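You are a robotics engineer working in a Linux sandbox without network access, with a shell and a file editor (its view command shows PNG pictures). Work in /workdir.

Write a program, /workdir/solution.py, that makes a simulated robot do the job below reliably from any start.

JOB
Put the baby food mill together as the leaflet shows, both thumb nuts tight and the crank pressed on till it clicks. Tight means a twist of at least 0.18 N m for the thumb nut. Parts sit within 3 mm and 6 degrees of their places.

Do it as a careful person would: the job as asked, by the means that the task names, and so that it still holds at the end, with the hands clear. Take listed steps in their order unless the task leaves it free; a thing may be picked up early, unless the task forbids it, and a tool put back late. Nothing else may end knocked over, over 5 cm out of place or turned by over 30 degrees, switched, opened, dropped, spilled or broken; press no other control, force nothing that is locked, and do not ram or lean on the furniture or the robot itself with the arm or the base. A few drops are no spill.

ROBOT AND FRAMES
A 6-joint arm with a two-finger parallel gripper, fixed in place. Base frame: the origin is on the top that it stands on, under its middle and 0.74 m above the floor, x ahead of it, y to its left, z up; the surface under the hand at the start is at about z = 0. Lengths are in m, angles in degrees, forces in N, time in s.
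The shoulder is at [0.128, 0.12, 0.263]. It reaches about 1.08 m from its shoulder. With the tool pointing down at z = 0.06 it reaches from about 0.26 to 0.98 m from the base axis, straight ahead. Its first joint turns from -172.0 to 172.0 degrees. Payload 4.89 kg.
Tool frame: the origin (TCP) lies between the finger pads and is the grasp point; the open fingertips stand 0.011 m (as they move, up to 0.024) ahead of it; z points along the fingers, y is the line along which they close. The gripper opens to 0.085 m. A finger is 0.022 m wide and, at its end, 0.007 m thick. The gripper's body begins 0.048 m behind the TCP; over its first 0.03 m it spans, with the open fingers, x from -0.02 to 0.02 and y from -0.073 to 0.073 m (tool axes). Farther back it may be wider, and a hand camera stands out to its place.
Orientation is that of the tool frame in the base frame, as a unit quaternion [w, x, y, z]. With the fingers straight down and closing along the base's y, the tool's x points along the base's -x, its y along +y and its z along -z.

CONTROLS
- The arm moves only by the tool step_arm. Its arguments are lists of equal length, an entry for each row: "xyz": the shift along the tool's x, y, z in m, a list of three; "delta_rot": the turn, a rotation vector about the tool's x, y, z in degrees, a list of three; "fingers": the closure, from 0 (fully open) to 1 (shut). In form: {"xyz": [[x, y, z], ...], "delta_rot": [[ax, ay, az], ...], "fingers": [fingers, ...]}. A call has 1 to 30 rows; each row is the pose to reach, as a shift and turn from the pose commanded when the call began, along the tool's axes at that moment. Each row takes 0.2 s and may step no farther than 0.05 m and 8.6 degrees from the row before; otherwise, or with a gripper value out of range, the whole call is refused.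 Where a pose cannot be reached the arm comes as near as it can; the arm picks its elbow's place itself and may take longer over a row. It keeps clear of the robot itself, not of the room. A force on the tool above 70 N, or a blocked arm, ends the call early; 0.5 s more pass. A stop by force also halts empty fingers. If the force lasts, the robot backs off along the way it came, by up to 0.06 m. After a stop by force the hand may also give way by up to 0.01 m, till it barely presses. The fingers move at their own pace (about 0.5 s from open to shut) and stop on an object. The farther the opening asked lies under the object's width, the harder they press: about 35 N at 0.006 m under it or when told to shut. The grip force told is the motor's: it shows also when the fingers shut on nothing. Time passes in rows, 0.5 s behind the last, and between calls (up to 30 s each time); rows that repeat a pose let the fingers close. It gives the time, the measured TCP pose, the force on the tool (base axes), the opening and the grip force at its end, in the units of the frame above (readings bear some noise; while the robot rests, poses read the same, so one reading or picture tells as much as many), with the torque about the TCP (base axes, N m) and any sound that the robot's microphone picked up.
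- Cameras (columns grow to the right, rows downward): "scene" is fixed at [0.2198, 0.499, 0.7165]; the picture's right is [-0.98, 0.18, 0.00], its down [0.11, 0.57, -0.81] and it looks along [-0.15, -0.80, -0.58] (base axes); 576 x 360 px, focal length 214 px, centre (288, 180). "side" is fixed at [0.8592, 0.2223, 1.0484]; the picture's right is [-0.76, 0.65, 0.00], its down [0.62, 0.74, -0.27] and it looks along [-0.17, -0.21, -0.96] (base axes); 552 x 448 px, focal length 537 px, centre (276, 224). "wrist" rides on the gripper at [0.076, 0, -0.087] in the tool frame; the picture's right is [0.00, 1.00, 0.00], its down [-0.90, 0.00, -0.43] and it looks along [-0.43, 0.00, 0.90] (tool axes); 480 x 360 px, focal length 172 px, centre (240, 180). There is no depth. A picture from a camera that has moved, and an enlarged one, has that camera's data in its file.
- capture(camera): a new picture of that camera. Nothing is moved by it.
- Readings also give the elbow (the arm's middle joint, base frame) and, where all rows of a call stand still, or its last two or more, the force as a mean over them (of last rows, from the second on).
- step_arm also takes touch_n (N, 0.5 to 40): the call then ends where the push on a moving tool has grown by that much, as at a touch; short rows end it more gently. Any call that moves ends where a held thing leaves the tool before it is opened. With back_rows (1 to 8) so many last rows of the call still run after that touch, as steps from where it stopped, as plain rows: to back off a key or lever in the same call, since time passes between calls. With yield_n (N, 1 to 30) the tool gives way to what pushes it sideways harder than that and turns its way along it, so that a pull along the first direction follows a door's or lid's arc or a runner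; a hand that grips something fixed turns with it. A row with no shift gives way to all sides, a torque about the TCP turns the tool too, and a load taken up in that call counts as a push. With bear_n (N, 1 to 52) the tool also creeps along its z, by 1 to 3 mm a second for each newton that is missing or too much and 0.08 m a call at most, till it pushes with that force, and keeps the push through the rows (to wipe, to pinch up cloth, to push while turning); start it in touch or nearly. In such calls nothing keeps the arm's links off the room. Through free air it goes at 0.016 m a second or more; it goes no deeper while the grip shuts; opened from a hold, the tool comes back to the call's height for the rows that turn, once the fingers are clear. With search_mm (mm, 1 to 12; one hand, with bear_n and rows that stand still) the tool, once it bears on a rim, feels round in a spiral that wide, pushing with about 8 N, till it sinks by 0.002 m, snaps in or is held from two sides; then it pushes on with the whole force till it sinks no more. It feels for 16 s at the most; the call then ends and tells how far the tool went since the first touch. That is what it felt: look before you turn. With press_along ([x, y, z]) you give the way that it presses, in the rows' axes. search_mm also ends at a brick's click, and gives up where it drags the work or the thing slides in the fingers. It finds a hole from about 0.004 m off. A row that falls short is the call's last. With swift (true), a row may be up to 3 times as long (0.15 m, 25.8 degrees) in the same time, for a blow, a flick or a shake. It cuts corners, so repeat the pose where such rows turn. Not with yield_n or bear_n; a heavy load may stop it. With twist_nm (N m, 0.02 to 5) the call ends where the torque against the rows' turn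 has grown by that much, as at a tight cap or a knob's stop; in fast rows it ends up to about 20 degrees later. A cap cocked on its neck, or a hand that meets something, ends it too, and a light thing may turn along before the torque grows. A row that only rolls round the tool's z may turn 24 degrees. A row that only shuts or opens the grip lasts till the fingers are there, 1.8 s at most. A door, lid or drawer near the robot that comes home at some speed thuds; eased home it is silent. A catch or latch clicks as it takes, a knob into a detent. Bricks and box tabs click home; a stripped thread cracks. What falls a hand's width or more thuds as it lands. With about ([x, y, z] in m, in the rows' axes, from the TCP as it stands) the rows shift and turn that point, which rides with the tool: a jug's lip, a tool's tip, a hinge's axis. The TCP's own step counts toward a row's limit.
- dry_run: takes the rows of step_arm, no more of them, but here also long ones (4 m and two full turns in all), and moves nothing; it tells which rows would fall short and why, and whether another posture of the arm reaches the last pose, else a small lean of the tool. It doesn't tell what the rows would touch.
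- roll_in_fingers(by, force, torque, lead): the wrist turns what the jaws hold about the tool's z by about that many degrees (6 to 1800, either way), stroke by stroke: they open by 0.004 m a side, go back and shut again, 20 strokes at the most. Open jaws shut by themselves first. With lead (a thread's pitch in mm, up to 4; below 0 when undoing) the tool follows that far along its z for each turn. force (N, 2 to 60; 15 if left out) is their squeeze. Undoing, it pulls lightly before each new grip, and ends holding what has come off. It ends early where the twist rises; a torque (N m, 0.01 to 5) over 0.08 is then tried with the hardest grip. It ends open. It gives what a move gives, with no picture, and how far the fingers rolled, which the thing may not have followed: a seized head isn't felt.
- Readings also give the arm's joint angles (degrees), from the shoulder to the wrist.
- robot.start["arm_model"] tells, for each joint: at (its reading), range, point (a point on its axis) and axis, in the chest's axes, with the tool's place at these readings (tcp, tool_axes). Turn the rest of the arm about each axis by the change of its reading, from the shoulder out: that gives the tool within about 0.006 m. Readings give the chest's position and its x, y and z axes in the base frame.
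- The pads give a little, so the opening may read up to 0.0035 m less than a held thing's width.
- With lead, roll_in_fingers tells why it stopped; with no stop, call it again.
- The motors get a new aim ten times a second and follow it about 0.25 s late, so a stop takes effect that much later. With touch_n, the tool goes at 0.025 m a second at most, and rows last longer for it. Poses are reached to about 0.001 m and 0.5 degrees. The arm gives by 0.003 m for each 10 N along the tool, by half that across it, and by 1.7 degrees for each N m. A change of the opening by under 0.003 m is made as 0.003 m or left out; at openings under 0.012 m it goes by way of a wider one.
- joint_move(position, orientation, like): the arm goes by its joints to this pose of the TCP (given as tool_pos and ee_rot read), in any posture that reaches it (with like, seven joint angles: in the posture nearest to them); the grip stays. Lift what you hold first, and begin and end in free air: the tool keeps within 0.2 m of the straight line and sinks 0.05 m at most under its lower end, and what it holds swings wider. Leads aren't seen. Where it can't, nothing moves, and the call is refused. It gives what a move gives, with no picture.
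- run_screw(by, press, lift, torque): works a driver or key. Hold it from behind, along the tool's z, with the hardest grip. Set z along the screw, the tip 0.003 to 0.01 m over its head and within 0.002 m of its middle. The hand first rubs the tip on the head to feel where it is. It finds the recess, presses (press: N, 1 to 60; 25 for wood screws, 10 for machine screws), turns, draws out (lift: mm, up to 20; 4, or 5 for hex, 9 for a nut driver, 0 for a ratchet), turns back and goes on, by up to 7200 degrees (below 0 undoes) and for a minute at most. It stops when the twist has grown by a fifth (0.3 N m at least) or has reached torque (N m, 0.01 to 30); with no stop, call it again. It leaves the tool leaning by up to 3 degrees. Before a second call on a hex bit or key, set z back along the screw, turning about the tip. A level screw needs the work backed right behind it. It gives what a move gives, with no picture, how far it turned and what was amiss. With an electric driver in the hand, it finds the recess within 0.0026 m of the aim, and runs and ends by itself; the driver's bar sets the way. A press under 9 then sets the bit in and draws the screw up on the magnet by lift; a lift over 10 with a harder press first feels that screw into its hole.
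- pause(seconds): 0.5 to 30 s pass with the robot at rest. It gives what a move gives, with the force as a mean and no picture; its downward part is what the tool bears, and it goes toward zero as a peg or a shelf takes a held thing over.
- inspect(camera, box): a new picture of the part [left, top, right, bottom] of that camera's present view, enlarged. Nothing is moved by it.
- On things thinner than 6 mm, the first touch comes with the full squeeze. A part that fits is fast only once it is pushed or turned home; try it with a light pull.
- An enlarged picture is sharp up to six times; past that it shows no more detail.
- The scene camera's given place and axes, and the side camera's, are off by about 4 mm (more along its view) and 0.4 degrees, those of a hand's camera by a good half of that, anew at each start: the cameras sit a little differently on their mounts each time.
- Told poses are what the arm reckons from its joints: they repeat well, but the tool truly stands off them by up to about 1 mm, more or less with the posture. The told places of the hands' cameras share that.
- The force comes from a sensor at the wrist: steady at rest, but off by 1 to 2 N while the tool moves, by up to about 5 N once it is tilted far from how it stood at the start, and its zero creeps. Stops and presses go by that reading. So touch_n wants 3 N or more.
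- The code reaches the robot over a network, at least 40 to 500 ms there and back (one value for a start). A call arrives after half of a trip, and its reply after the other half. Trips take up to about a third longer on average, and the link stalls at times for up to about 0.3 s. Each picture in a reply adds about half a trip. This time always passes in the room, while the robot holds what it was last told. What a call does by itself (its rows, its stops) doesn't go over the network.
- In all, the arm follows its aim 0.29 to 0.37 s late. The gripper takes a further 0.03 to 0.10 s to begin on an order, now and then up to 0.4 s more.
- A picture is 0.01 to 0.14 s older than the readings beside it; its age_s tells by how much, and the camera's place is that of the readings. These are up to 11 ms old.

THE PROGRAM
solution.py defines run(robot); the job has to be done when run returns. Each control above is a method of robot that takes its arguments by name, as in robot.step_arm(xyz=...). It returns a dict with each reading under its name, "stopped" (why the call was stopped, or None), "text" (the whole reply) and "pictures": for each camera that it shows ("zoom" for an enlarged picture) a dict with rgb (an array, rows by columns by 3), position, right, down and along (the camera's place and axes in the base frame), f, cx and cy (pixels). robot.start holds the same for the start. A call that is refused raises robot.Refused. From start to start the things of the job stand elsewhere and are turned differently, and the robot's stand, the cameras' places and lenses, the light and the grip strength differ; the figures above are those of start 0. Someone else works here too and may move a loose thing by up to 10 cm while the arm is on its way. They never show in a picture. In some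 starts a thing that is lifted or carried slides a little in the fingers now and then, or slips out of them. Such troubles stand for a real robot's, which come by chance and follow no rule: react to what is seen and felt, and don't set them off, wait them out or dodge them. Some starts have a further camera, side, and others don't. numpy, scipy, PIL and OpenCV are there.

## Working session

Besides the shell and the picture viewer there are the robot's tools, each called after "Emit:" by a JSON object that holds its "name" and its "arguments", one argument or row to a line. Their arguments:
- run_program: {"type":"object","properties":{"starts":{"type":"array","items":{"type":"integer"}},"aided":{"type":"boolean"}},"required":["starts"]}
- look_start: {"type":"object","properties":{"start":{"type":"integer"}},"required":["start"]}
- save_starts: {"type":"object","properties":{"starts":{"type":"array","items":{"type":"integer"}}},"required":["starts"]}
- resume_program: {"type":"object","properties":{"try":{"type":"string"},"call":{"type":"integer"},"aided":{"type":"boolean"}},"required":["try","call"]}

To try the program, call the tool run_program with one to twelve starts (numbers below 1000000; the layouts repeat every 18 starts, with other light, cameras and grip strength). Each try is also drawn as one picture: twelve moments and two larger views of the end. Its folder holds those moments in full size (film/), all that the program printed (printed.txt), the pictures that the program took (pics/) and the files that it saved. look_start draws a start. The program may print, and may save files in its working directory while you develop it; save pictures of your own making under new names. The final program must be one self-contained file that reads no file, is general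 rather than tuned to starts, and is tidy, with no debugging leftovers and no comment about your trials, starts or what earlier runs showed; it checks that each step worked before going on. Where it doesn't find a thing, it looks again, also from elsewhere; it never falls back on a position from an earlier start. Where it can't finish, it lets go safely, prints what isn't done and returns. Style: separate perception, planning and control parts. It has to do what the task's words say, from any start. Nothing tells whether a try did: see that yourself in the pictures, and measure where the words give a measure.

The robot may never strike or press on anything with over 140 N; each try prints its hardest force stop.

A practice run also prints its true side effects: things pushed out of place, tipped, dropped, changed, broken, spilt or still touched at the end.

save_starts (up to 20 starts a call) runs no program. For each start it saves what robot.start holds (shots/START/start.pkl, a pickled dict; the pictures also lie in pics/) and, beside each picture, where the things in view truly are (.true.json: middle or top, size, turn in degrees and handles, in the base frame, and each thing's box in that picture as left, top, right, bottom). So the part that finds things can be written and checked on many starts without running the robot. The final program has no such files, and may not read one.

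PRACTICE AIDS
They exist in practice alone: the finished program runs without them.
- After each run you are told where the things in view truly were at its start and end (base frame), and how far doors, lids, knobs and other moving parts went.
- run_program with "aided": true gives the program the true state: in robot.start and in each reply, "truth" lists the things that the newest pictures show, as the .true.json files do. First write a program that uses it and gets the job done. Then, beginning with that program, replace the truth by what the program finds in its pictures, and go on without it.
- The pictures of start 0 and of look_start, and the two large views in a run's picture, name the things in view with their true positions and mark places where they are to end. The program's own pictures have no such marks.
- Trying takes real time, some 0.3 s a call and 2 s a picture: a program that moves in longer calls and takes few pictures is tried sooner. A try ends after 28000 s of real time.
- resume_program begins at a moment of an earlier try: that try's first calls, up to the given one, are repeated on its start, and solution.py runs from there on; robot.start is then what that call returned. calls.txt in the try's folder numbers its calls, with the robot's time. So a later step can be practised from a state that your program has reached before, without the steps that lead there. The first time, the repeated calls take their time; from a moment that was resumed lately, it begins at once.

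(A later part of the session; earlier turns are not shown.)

View /workdir/dev/m_side0.png

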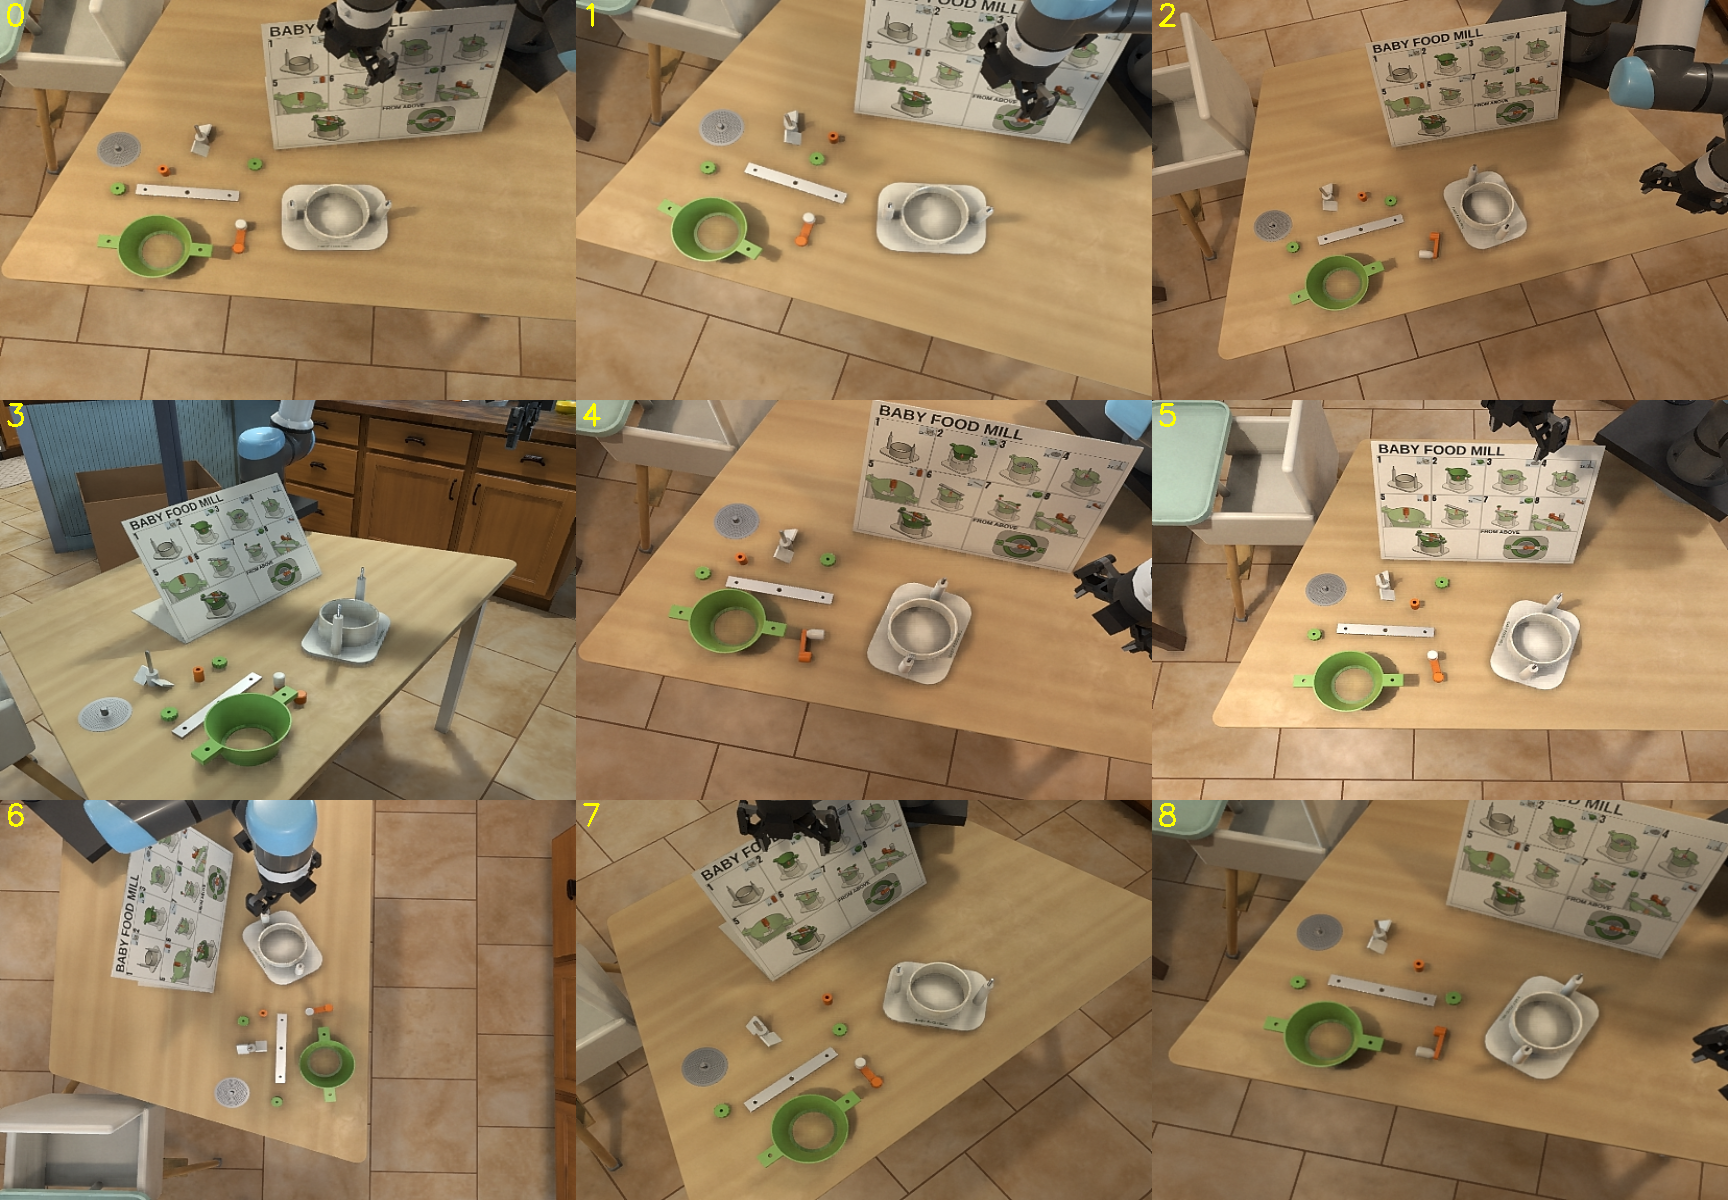

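View /workdir/dev/m_side1.png

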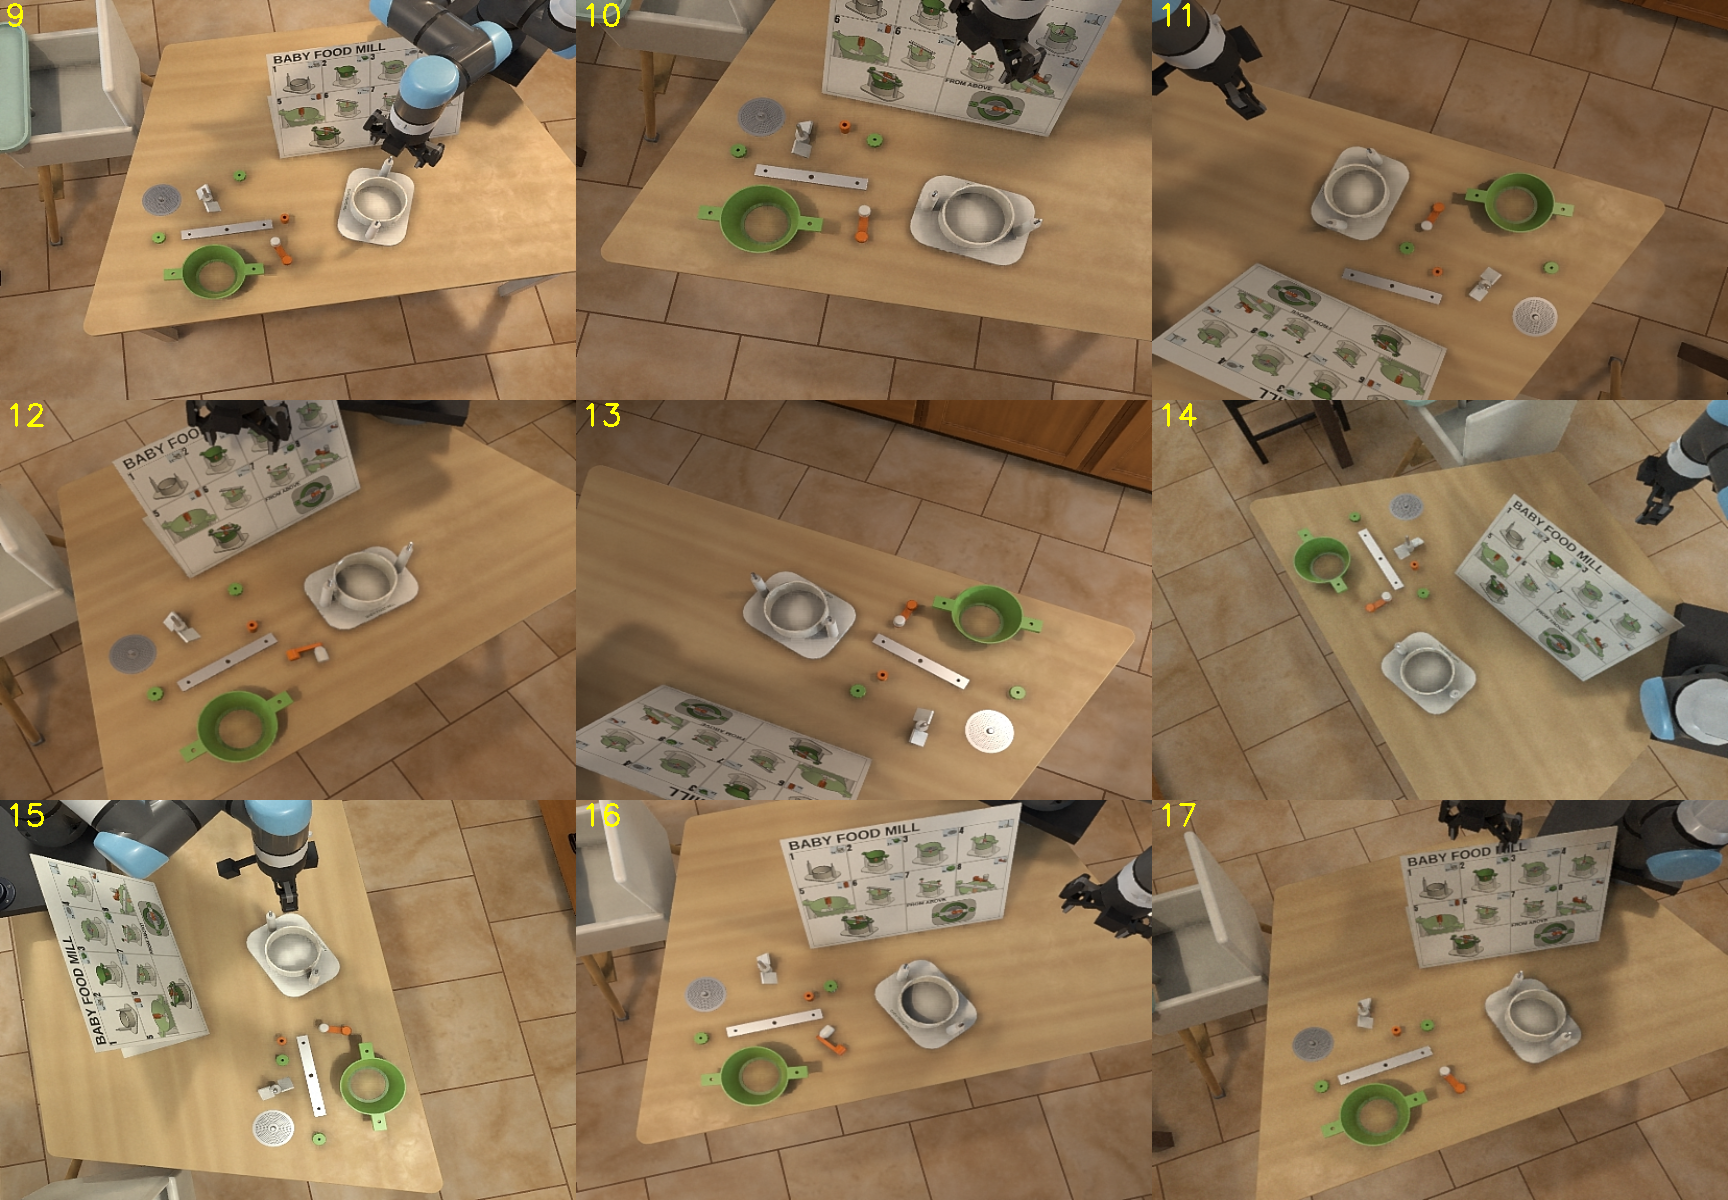

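View /workdir/dev/m_scene0.png

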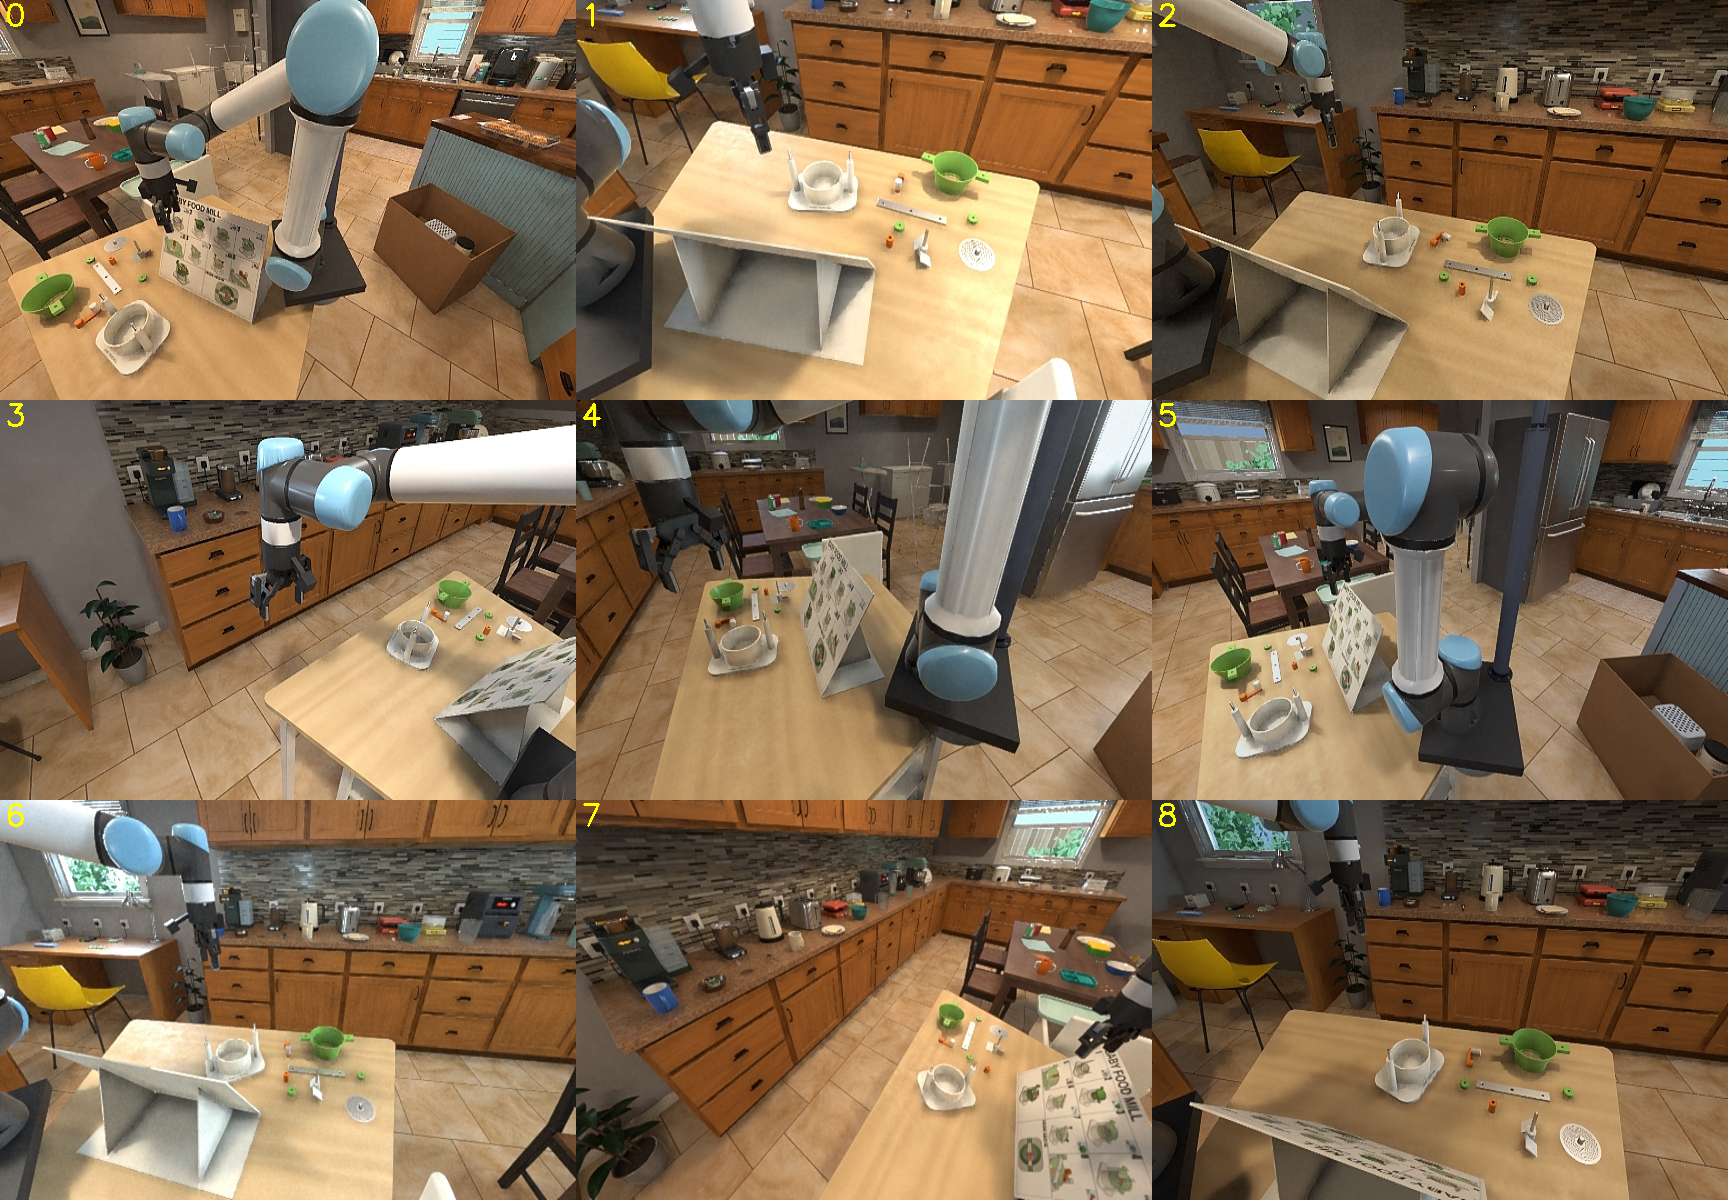

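```bash
cd /workdir; cat > solution.py <<'E'
import numpy as np, cv2
def save(n,p): cv2.imwrite(n+'.png',p['rgb'][:,:,::-1])
def run(robot):
    print([m for m in dir(robot) if not m.startswith('_')])
    r=robot.inspect(camera='side',box=[205,40,440,190]); print(r['text']); save('leaf_all',r['pictures']['zoom'])
    print({k:(v.shape if k=='rgb' else v) for k,v in r['pictures']['zoom'].items()})
    for i,b in enumerate([[205,50,325,130],[320,50,440,130],[205,110,325,190],[320,110,440,190],[320,200,420,330],[130,270,250,350],[140,180,290,280],[250,265,300,325]]):
        r=robot.inspect(camera='side',box=b); save(f'leaf_{i}',r['pictures']['zoom'])
        print({k:(v.shape if k=='rgb' else v) for k,v in r['pictures']['zoom'].items()}, r['t'] if 't' in r else None)
    r=robot.capture(camera='wrist'); print(r['text']); print(r.keys())
    r=robot.step_arm(xyz=[[0,0,-0.02]],delta_rot=[[0,0,0]],fingers=[0]); print(r['text']); print(r.keys(), r['pictures'].keys())
    r=robot.dry_run(xyz=[[-0.5,0,0.2],[-0.7,0,0.2]],delta_rot=[[0,0,0]]*2,fingers=[0]*2); print(r['text']); print(r.keys())
E
```

```text
(no output)
```

Emit:
{"name": "run_program", "arguments": {
  "starts": [5]
}}

```text
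start 5: the program ran to its end; ended at 4 s after 12 calls; force stops 0; side effects: none; picture: runs/002_start5/film.png
truly, at the start (base frame, m): food mill pot middle [0.641, 0.059, 0.071], turned 26.0 degrees; mill hopper middle [0.967, -0.129, 0.033], turned 136.0 degrees; sieve disc middle [0.855, -0.348, 0.009], turned -152.0 degrees; mill paddle middle [0.761, -0.262, 0.044], turned 54.0 degrees; pressure sleeve middle [0.748, -0.183, 0.015], turned -165.0 degrees; bridge bar middle [0.836, -0.18, 0.004], turned 133.0 degrees; thumb nut middle [0.667, -0.185, 0.008], turned -175.0 degrees; thumb nut middle [0.947, -0.272, 0.008], turned -54.0 degrees; mill crank middle [0.825, -0.043, 0.02], turned -121.0 degrees; food mill leaflet middle [0.5, -0.241, 0.133], turned 134.0 degrees
truly, at the end (base frame, m): food mill pot middle [0.641, 0.059, 0.071], turned 26.0 degrees; mill hopper middle [0.967, -0.129, 0.033], turned 136.0 degrees; sieve disc middle [0.855, -0.348, 0.009], turned -152.0 degrees; mill paddle middle [0.761, -0.262, 0.044], turned 54.0 degrees; pressure sleeve middle [0.748, -0.183, 0.015], turned -165.0 degrees; bridge bar middle [0.836, -0.18, 0.004], turned 133.0 degrees; thumb nut middle [0.667, -0.185, 0.008], turned -175.0 degrees; thumb nut middle [0.947, -0.272, 0.008], turned -54.0 degrees; mill crank middle [0.825, -0.043, 0.02], turned -121.0 degrees; food mill leaflet middle [0.5, -0.241, 0.133], turned 134.0 degrees
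[0.9405, 0.0902, 0.9784]), 'right': array([-0.7113,  0.7029,  0.    ]), 'down': array([ 0.6624,  0.6703, -0.3344]), 'along': array([-0.2351, -0.2379, -0.9424]), 'f': 2150.2, 'cx': 326.6, 'cy': 564.4, 'age_s': 0.023, 'rgb': (448, 552, 3)} None
{'position': array([0.9405, 0.0902, 0.9784]), 'right': array([-0.7113,  0.7029,  0.    ]), 'down': array([ 0.6624,  0.6703, -0.3344]), 'along': array([-0.2351, -0.2379, -0.9424]), 'f': 2150.2, 'cx': -202.4, 'cy': 564.4, 'age_s': 0.02, 'rgb': (448, 552, 3)} None
{'position': array([0.9405, 0.0902, 0.9784]), 'right': array([-0.7113,  0.7029,  0.    ]), 'down': array([ 0.6624,  0.6703, -0.3344]), 'along': array([-0.2351, -0.2379, -0.9424]), 'f': 1610.9, 'cx': -47.9, 'cy': 82.7, 'age_s': 0.014, 'rgb': (448, 552, 3)} None
{'position': array([0.9405, 0.0902, 0.9784]), 'right': array([-0.7113,  0.7029,  0.    ]), 'down': array([ 0.6624,  0.6703, -0.3344]), 'along': array([-0.2351, -0.2379, -0.9424]), 'f': 2150.2, 'cx': 671.6, 'cy': -171.6, 'age_s': 0.031, 'rgb': (448, 552, 3)} None
{'position': array([0.9405, 0.0902, 0.9784]), 'right': array([-0.7113,  0.7029,  0.    ]), 'down': array([ 0.6624,  0.6703, -0.3344]), 'along': array([-0.2351, -0.2379, -0.9424]), 'f': 1720.2, 'cx': 500.5, 'cy': 201.9, 'age_s': 0.038, 'rgb': (448, 552, 3)} None
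{'position': array([0.9405, 0.0902, 0.9784]), 'right': array([-0.7113,  0.7029,  0.    ]), 'down': array([ 0.6624,  0.6703, -0.3344]), 'along': array([-0.2351, -0.2379, -0.9424]), 'f': 3490.2, 'cx': 283.5, 'cy': -306.1, 'age_s': 0.021, 'rgb': (448, 552, 3)} None
taken
dict_keys(['stopped', 'text', 'taken', 'pictures'])
t: 3.4
tool_pos: [0.4837, -0.2034, 0.3793]
ee_rot: [0.0, 0.0, 1.0, -0.001]
contact_force: [-0.1, 0.3, -0.4]
moment: [-0.03, -0.03, 0.01]
finger_gap: 0.0852
grip_force: 0.1
joint angles: [-42.2, -4.9, 0.0, 104.5, 99.7, 90.1, -42.2]
elbow: [0.0381, 0.03, 0.6859]
joints allow a turn about the tool's z of: [210.0, -130.0]
chest position: [0.0, -0.0002, 0.263]
chest axes: [[1.0, 0.0, 0.0], [0.0, 1.0, 0.0], [0.0, 0.0, 1.0]]
dict_keys(['stopped', 'text', 't', 'tool_pos', 'ee_rot', 'contact_force', 'moment', 'finger_gap', 'grip_force', 'joint angles', 'elbow', "joints allow a turn about the tool's z of", 'chest position', 'chest axes', 'pictures']) dict_keys([])
would fall short: row 1, 2 (row 1: joint 3 at its end (1 is at the shoulder); short by 0.039 m and 0.0 degrees; no clear posture reaches the last pose from here)
dict_keys(['stopped', 'text', 'would fall short', 'pictures'])
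```

```bash
cd /workdir; ls -R runs | head -60; cat runs/002_start5/printed.txt | head -5; cat runs/002_start5/calls.txt
```

```text
runs:
002_start5

runs/002_start5:
calls.txt
film
film.png
leaf_0.png
leaf_1.png
leaf_2.png
leaf_3.png
leaf_4.png
leaf_5.png
leaf_6.png
leaf_7.png
leaf_all.png
pics
printed.txt
solution.py

runs/002_start5/film:
00_0s.png
01_0s.png
02_0s.png
03_0s.png
04_0s.png
05_0s.png
06_4s.png
07_4s.png
08_4s.png
09_4s.png
10_4s.png
11_4s.png

runs/002_start5/pics:
000_scene.json
000_scene.png
000_side.json
000_side.png
000_wrist.json
000_wrist.png
001_zoom.json
001_zoom.png
002_zoom.json
002_zoom.png
003_zoom.json
003_zoom.png
004_zoom.json
004_zoom.png
005_zoom.json
005_zoom.png
006_zoom.json
006_zoom.png
007_zoom.json
007_zoom.png
008_zoom.json
008_zoom.png
009_zoom.json
009_zoom.png
010_wrist.json
['Refused', 'start']
2.35 times; it has an f, cx and cy of its own
{'position': array([0.9405, 0.0902, 0.9784]), 'right': array([-0.7113,  0.7029,  0.    ]), 'down': array([ 0.6624,  0.6703, -0.3344]), 'along': array([-0.2351, -0.2379, -0.9424]), 'f': 1098.0, 'cx': 166.8, 'cy': 480.0, 'age_s': 0.039, 'rgb': (448, 552, 3)}
{'position': array([0.9405, 0.0902, 0.9784]), 'right': array([-0.7113,  0.7029,  0.    ]), 'down': array([ 0.6624,  0.6703, -0.3344]), 'along': array([-0.2351, -0.2379, -0.9424]), 'f': 2150.2, 'cx': 326.6, 'cy': 840.4, 'age_s': 0.023, 'rgb': (448, 552, 3)} None
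{'position': array([0.9405, 0.0902, 0.9784]), 'right': array([-0.7113,  0.7029,  0.    ]), 'down': array([ 0.6624,  0.6703, -0.3344]), 'along': array([-0.2351, -0.2379, -0.9424]), 'f': 2150.2, 'cx': -202.4, 'cy': 840.4, 'age_s': 0.04, 'rgb': (448, 552, 3)} None
1 0.1 s inspect
2 0.3 s inspect
3 0.6 s inspect
4 0.8 s inspect
5 1.1 s inspect
6 1.3 s inspect
7 1.6 s inspect
8 1.8 s inspect
9 2.1 s inspect
10 2.3 s capture
11 3.4 s step_arm
12 3.6 s dry_run
```

```bash
cd /workdir/runs/002_start5; python3 -c "
import cv2,numpy as np
a=[cv2.imread(f'leaf_{i}.png') for i in range(8)]
cv2.imwrite('/workdir/dev/a.png',cv2.resize(np.vstack([np.hstack(a[:2]),np.hstack(a[2:4])]),None,fx=1.5,fy=1.5,interpolation=cv2.INTER_CUBIC))
cv2.imwrite('/workdir/dev/b.png',cv2.resize(np.vstack([np.hstack(a[4:6]),np.hstack(a[6:8])]),None,fx=1.3,fy=1.3,interpolation=cv2.INTER_CUBIC))
"
```

```text
(no output)
```

View /workdir/dev/a.png

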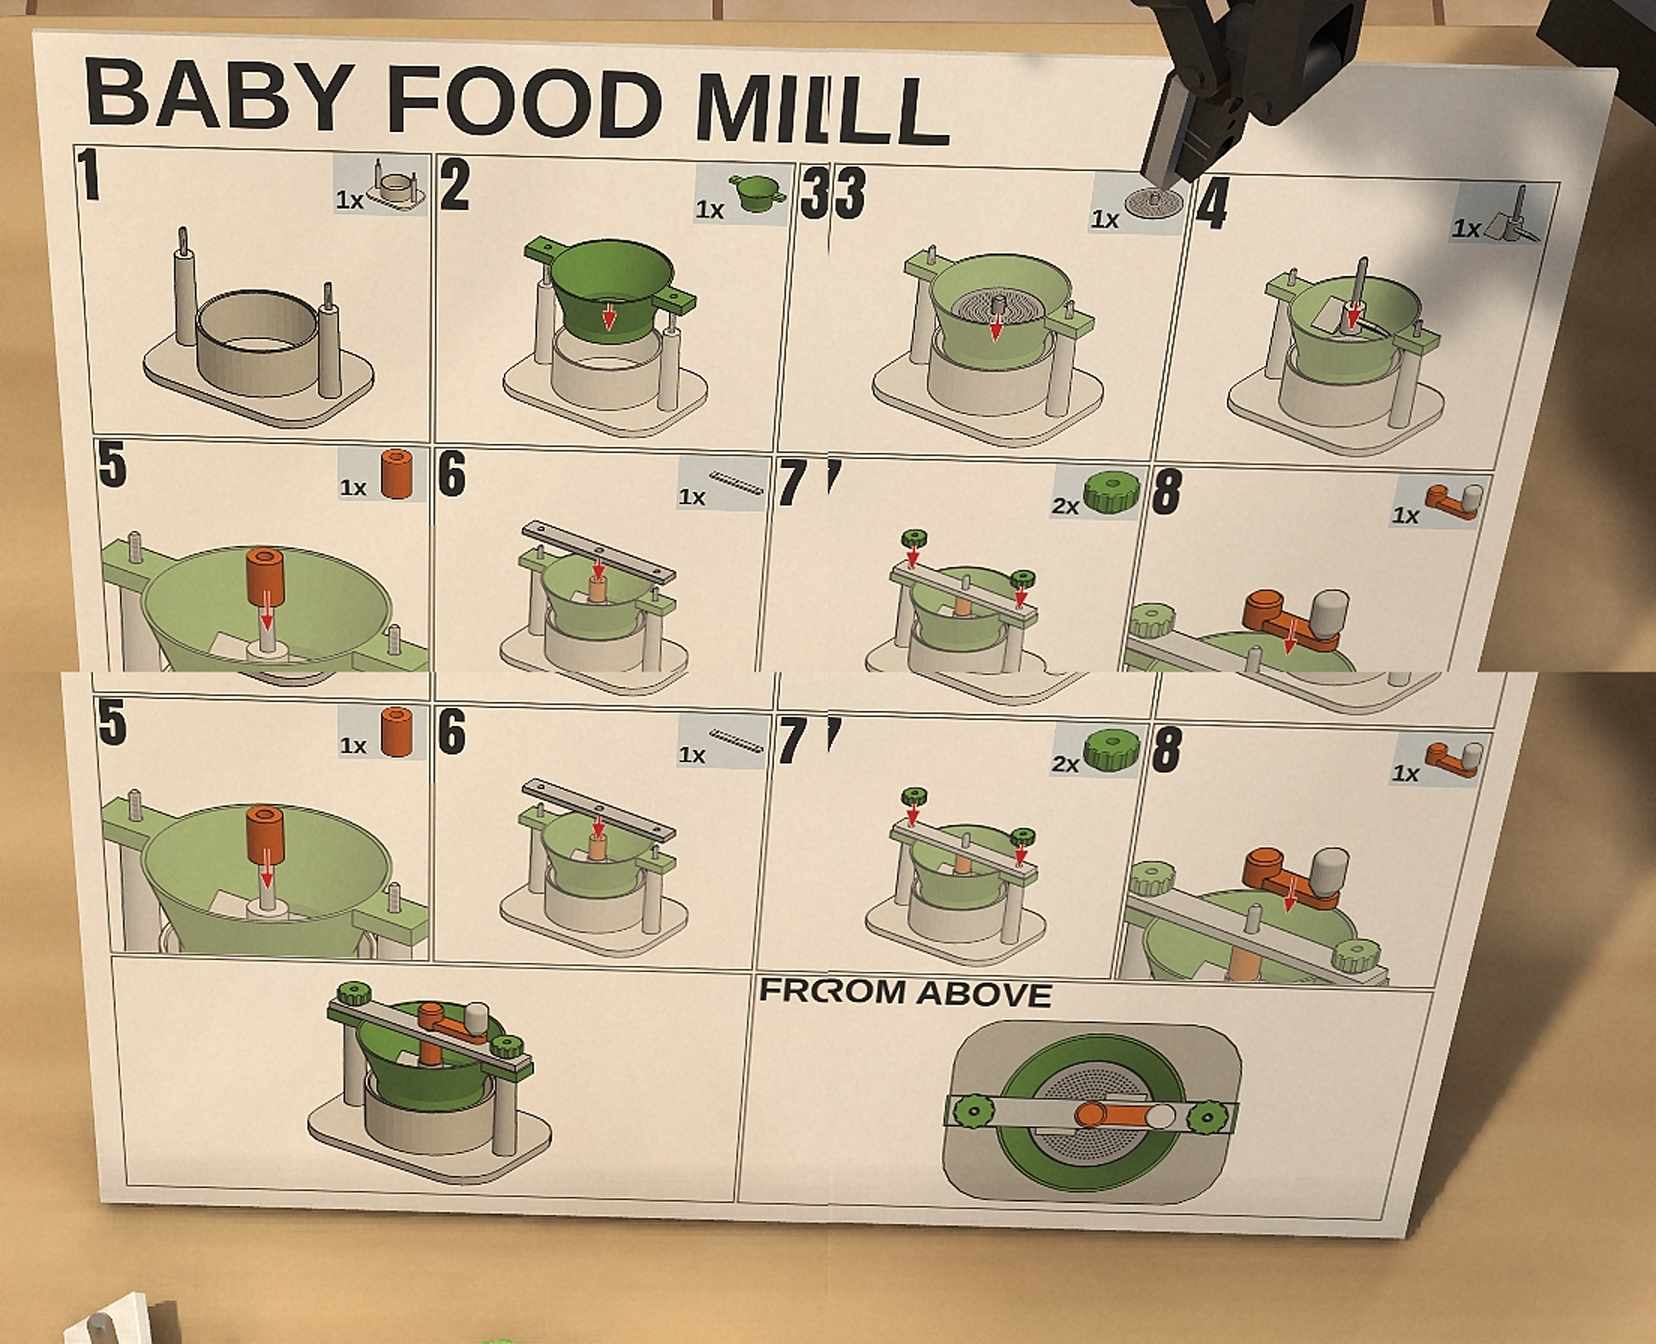

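View /workdir/dev/b.png

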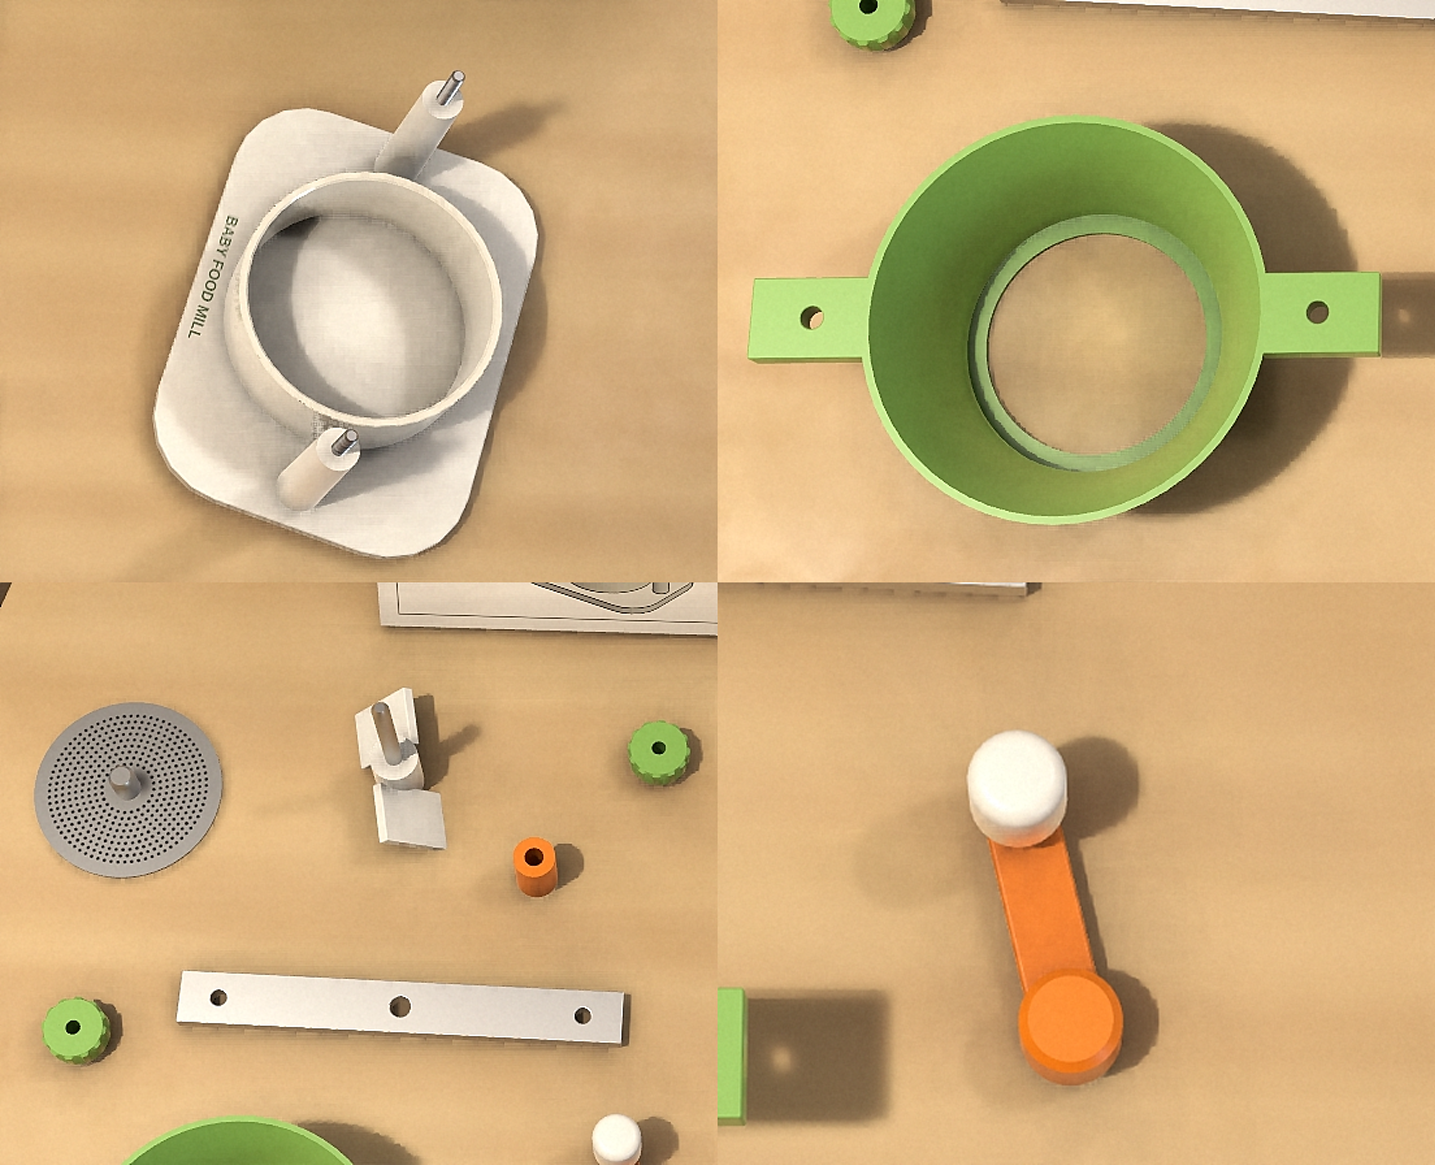

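```bash
cd /workdir; mkdir -p dev/src
cat > dev/xlib.py <<'E'
import numpy as np, cv2, pickle, time
from scipy.spatial.transform import Rotation as Rot, Slerp
def quatR(q): return Rot.from_quat([q[1],q[2],q[3],q[0]]).as_matrix()
def rotv(v): return Rot.from_rotvec(v).as_matrix()
DOWN=np.diag([-1.,1,-1])
def Rz(d): return rotv([0,0,np.radians(d)])
def Ry(d): return rotv([0,np.radians(d),0])
def Rx(d): return rotv([np.radians(d),0,0])
CAM=np.array([0.076,0,-0.087])
class X:
    def __init__(s,robot):
        s.r=robot; s.last=robot.start; s.g=0.; s.n=0; s.shots=[]
    @property
    def p(s): return np.array(s.last['tool_pos'])
    @property
    def R(s): return quatR(s.last['ee_rot'])
    def rows(s,poses,g=None,**kw):
        if g is not None: s.g=g
        p,R=s.p,s.R
        xyz=[(R.T@(a-p)).tolist() for a,b in poses]
        rot=[np.degrees(Rot.from_matrix(R.T@b).as_rotvec()).tolist() for a,b in poses]
        s.last=s.r.step_arm(xyz=xyz,delta_rot=rot,fingers=[s.g]*len(xyz),**kw)
        return s.last
    def go(s,p,R=None,step=0.04,g=None,**kw):
        p=np.array(p,float); R=s.R if R is None else R
        while True:
            p0,R0=s.p,s.R; v=Rot.from_matrix(R0.T@R).as_rotvec()
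            n=int(max(np.linalg.norm(p-p0)/step,np.degrees(np.linalg.norm(v))/7.5))+1
            r=s.rows([(p0+(p-p0)*k/n,R0@rotv(v*k/n)) for k in range(1,min(n,30)+1)],g=g,**kw)
            if r['stopped']: print('stopped',r['stopped'])
            if n<=30 or r['stopped']: break
        e=s.p-p; ea=np.degrees(Rot.from_matrix(s.R@R.T).as_rotvec())
        print('go',np.round(p,4),'err mm',np.round(e*1e3,1),np.round(ea,2),'F',r['contact_force'],'q',r['joint angles'])
        return r
    def grip(s,g,n=1):
        r=s.rows([(s.p,s.R)]*n,g=g); print('grip',g,r['finger_gap'],r['grip_force'],r['contact_force'],r['tool_pos']); return r
    def cam(s):
        R=s.R; c,sn=np.cos(np.radians(25.5)),np.sin(np.radians(25.5))
        return s.p+R@CAM,R@np.array([[0,1,0],[-c,0,-sn],[-sn,0,c]]).T
    def shot(s,name,target=None,half=None,box=None):
        if target is not None:
            c,M=s.cam(); q=M.T@(np.array(target)-c); u=240+172*q[0]/q[2]; v=180+172*q[1]/q[2]
            h=max(30,172*half/q[2]); w=h*4/3
            u=np.clip(u,w,480-w); v=np.clip(v,h,360-h); box=[int(u-w),int(v-h),int(u+w),int(v+h)]
        if box is None: r=s.r.capture(camera='wrist'); pic=r['pictures']['wrist']
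        else: r=s.r.inspect(camera='wrist',box=box); pic=r['pictures']['zoom']
        s.keep(name,pic,r.get('truth'))
        return pic
    def keep(s,name,pic,truth=None):
        d=dict(pic); d.update(name=name,p=s.p,R=s.R,gap=s.last['finger_gap'],truth=truth)
        pickle.dump(d,open(name+'.pkl','wb')); cv2.imwrite(name+'.png',pic['rgb'][:,:,::-1])
    def other(s,name,cam,target,half):
        P=s.r.start['pictures'][cam]; q=np.array([P['right'],P['down'],P['along']])@(np.array(target)-P['position'])
        H,W=P['rgb'].shape[:2]
        u=P['cx']+P['f']*q[0]/q[2]; v=P['cy']+P['f']*q[1]/q[2]; h=max(H/12,P['f']*half/q[2]); w=h*W/H
        u=np.clip(u,w,W-w); v=np.clip(v,h,H-h)
        r=s.r.inspect(camera=cam,box=[int(u-w),int(v-h),int(u+w),int(v+h)]); s.keep(name,r['pictures']['zoom'],r.get('truth'))
    def view(s,target,dist,az,el_tilt,roll=0):
        """camera at dist from target; tool yaw az, tool pitched by el_tilt so that target is on the axis"""
        R=Rz(az)@Ry(el_tilt)@DOWN
        al=R@np.array([-0.43,0,0.903]); return np.array(target)-dist*al-R@CAM,R
E
cat > dev/e1.py <<'E'
def run(robot):
    x=X(robot); T={}
    print(robot.start['truth'])
    for t in robot.start['truth']: T.setdefault(t['name'],[]).append(t)
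    x.go(x.p+[0,0,0.12])
    pot=np.array(T['food mill pot'][0]['centre'])
    x.go([pot[0]-0.05,pot[1]+0.1,0.4]); x.shot('f_open'); x.shot('f_open_z',box=[120,180,360,360])
    x.shot('f_open_L',box=[130,180,210,240])
    x.grip(0.5); x.shot('f_half_z',box=[160,180,320,300])
    x.grip(1); x.shot('f_shut'); x.shot('f_shut_z',box=[200,180,280,240]); x.grip(0)
    for i,az in enumerate([0,-70,-140,-70,0,70,130]):
        p,R=x.view([pot[0],pot[1],0.1],0.25,az,0)
        x.go(p,R)
        if i in (3,4): continue
        x.shot(f'pot{i}',[pot[0],pot[1],0.08],0.11)
    for d in [0.0003,0.0003,-0.0003,-0.0003,0.001,-0.001]:
        x.go(x.p+[d,0,0])
E
cat dev/xlib.py dev/e1.py > solution.py
```

```text
(no output)
```

Emit:
{"name": "run_program", "arguments": {
  "starts": [0],
  "aided": true
}}

```text
start 0: the program ran to its end; ended at 37 s after 29 calls; force stops 0; side effects: none; picture: runs/003_start0/film.png
truly, at the start (base frame, m): food mill pot middle [0.627, 0.085, 0.071], turned 140.0 degrees; mill hopper middle [0.923, -0.068, 0.033], turned 134.0 degrees; sieve disc middle [0.847, -0.315, 0.009], turned -174.0 degrees; mill paddle middle [0.706, -0.223, 0.044], turned 37.0 degrees; pressure sleeve middle [0.81, -0.209, 0.015], turned 146.0 degrees; bridge bar middle [0.806, -0.141, 0.004], turned 135.0 degrees; thumb nut middle [0.664, -0.108, 0.008], turned 122.0 degrees; thumb nut middle [0.903, -0.233, 0.008], turned -45.0 degrees; mill crank middle [0.793, 0.006, 0.02], turned -137.0 degrees; food mill leaflet middle [0.383, -0.076, 0.133], turned 146.0 degrees
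truly, at the end (base frame, m): food mill pot middle [0.627, 0.085, 0.071], turned 140.0 degrees; mill hopper middle [0.923, -0.068, 0.033], turned 134.0 degrees; sieve disc middle [0.847, -0.315, 0.009], turned -174.0 degrees; mill paddle middle [0.706, -0.223, 0.044], turned 37.0 degrees; pressure sleeve middle [0.81, -0.209, 0.015], turned 146.0 degrees; bridge bar middle [0.806, -0.141, 0.004], turned 135.0 degrees; thumb nut middle [0.664, -0.108, 0.008], turned 122.0 degrees; thumb nut middle [0.903, -0.233, 0.008], turned -45.0 degrees; mill crank middle [0.793, 0.006, 0.02], turned -137.0 degrees; food mill leaflet middle [0.383, -0.076, 0.133], turned 146.0 degrees
6], 'yaw': -45.0, 'tilt': 0, 'foot_top_z': [0.0, 0.016]}, {'name': 'mill crank', 'centre': [0.793, 0.006, 0.02], 'size': [0.07, 0.022, 0.04], 'yaw': -137.0, 'tilt': 0, 'foot_top_z': [0.0, 0.04]}, {'name': 'food mill leaflet', 'centre': [0.383, -0.076, 0.133], 'size': [0.42, 0.193, 0.265], 'yaw': 146.0, 'tilt': 0, 'foot_top_z': [0.0, 0.265]}]
go [ 0.4733 -0.0799  0.3948] err mm [-0.8  0.4 -0.1] [-0.11 -0.11 -0.  ] F [-0.8, 0.1, 0.4] q [-29.5, -12.5, 0.0, 108.5, 96.1, 90.0, -29.6]
go [0.577 0.185 0.4  ] err mm [0.4 0.  0.2] [-0.    0.11 -0.  ] F [-0.6, 0.0, 0.2] q [5.6, 5.9, 0.0, 90.5, 96.3, 90.1, 5.5]
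grip 0.5 0.0424 0.0 [-0.5, 0.0, 0.3] [0.5774, 0.1845, 0.4003]
grip 1 0.0 28.3 [-0.7, 0.1, 0.1] [0.5774, 0.1845, 0.4003]
grip 0 0.0848 0.1 [-0.4, -0.2, 0.0] [0.5774, 0.1846, 0.4002]
go [0.5955 0.085  0.2388] err mm [ 0.4  0.3 -0.1] [0.11 0.11 0.11] F [-0.3, -0.2, -0.3] q [-5.3, 11.9, 0.0, 108.5, 120.3, 89.9, -5.4]
go [0.6162 0.1146 0.2388] err mm [-0.3 -0.3  0.2] [-0.41  0.01 -0.21] F [-0.4, -0.2, 0.3] q [-1.9, 15.0, 0.0, 104.4, 119.4, 90.4, 68.3]
go [0.6511 0.1052 0.2388] err mm [0.5 0.7 0.2] [0.18 0.19 0.24] F [-0.8, 0.1, -0.1] q [-2.8, 19.2, 0.0, 98.6, 117.7, 89.9, 137.0]
go [0.6162 0.1146 0.2388] err mm [-0.4 -0.3 -0.1] [ 0.31 -0.36  0.11] F [-0.4, -0.3, 0.5] q [-2.2, 14.9, 0.0, 104.7, 119.9, 89.7, 67.7]
go [0.5955 0.085  0.2388] err mm [ 0.  -0.1 -0.4] [-0.46 -0.23 -0.23] F [-0.3, 0.1, -0.1] q [-5.1, 11.8, 0.0, 108.7, 120.7, 90.4, -4.9]
go [0.6162 0.0554 0.2388] err mm [ 0.1  0.1 -0.4] [ 0.06  0.32 -0.11] F [-0.4, -0.5, 0.0] q [-8.2, 14.1, 0.0, 105.7, 119.4, 89.9, -78.1]
go [0.6472 0.0609 0.2388] err mm [0.3 0.3 0.6] [ 0.05  0.1  -0.05] F [-0.9, -0.3, 0.6] q [-7.2, 17.9, 0.0, 100.4, 118.2, 89.9, -137.2]
go [0.6478 0.0612 0.2393] err mm [-0.3 -0.3 -0.1] [0. 0. 0.] F [-0.9, 0.0, 0.7] q [-7.2, 17.9, 0.0, 100.5, 118.3, 89.9, -137.1]
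go [0.6478 0.0609 0.2392] err mm [-0.3  0.   0. ] [0. 0. 0.] F [-1.0, -0.2, 0.3] q [-7.2, 17.9, 0.0, 100.5, 118.3, 89.9, -137.1]
go [0.6472 0.0609 0.2392] err mm [0.3 0.  0. ] [0. 0. 0.] F [-0.8, -0.2, 0.4] q [-7.2, 17.9, 0.0, 100.5, 118.3, 89.9, -137.1]
go [0.6472 0.0609 0.2392] err mm [0.3 0.  0. ] [0. 0. 0.] F [-0.9, -0.4, 0.5] q [-7.2, 17.9, 0.0, 100.5, 118.3, 89.9, -137.1]
go [0.6485 0.0609 0.2392] err mm [-0.3 -0.4 -0.1] [0. 0. 0.] F [-1.3, 0.1, 0.1] q [-7.2, 18.0, 0.0, 100.3, 118.2, 89.9, -137.1]
go [0.6472 0.0605 0.2391] err mm [ 0.2  0.4 -0.1] [0. 0. 0.] F [-0.7, -0.2, -0.1] q [-7.2, 17.9, 0.0, 100.5, 118.3, 89.9, -137.1]
```

```bash
cd /workdir; cat > dev/m.py <<'E'
import sys,cv2,numpy as np
# m.py cols scale files...
c=int(sys.argv[1]); sc=float(sys.argv[2]); ims=[]
for f in sys.argv[3:]:
    im=cv2.imread(f); im=cv2.resize(im,(int(480*sc),int(360*sc)),interpolation=cv2.INTER_AREA if sc<1 else cv2.INTER_CUBIC)
    cv2.putText(im,f.split('/')[-1][:-4],(3,14),0,0.5,(255,0,0),1); ims.append(im)
while len(ims)%c: ims.append(np.zeros_like(ims[0]))
cv2.imwrite('/workdir/dev/a.png',np.vstack([np.hstack(ims[i:i+c]) for i in range(0,len(ims),c)]))
E
cd runs/003_start0; python3 ../../dev/m.py 4 0.9 f_*.png pot*.png
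```

```text
(no output)
```

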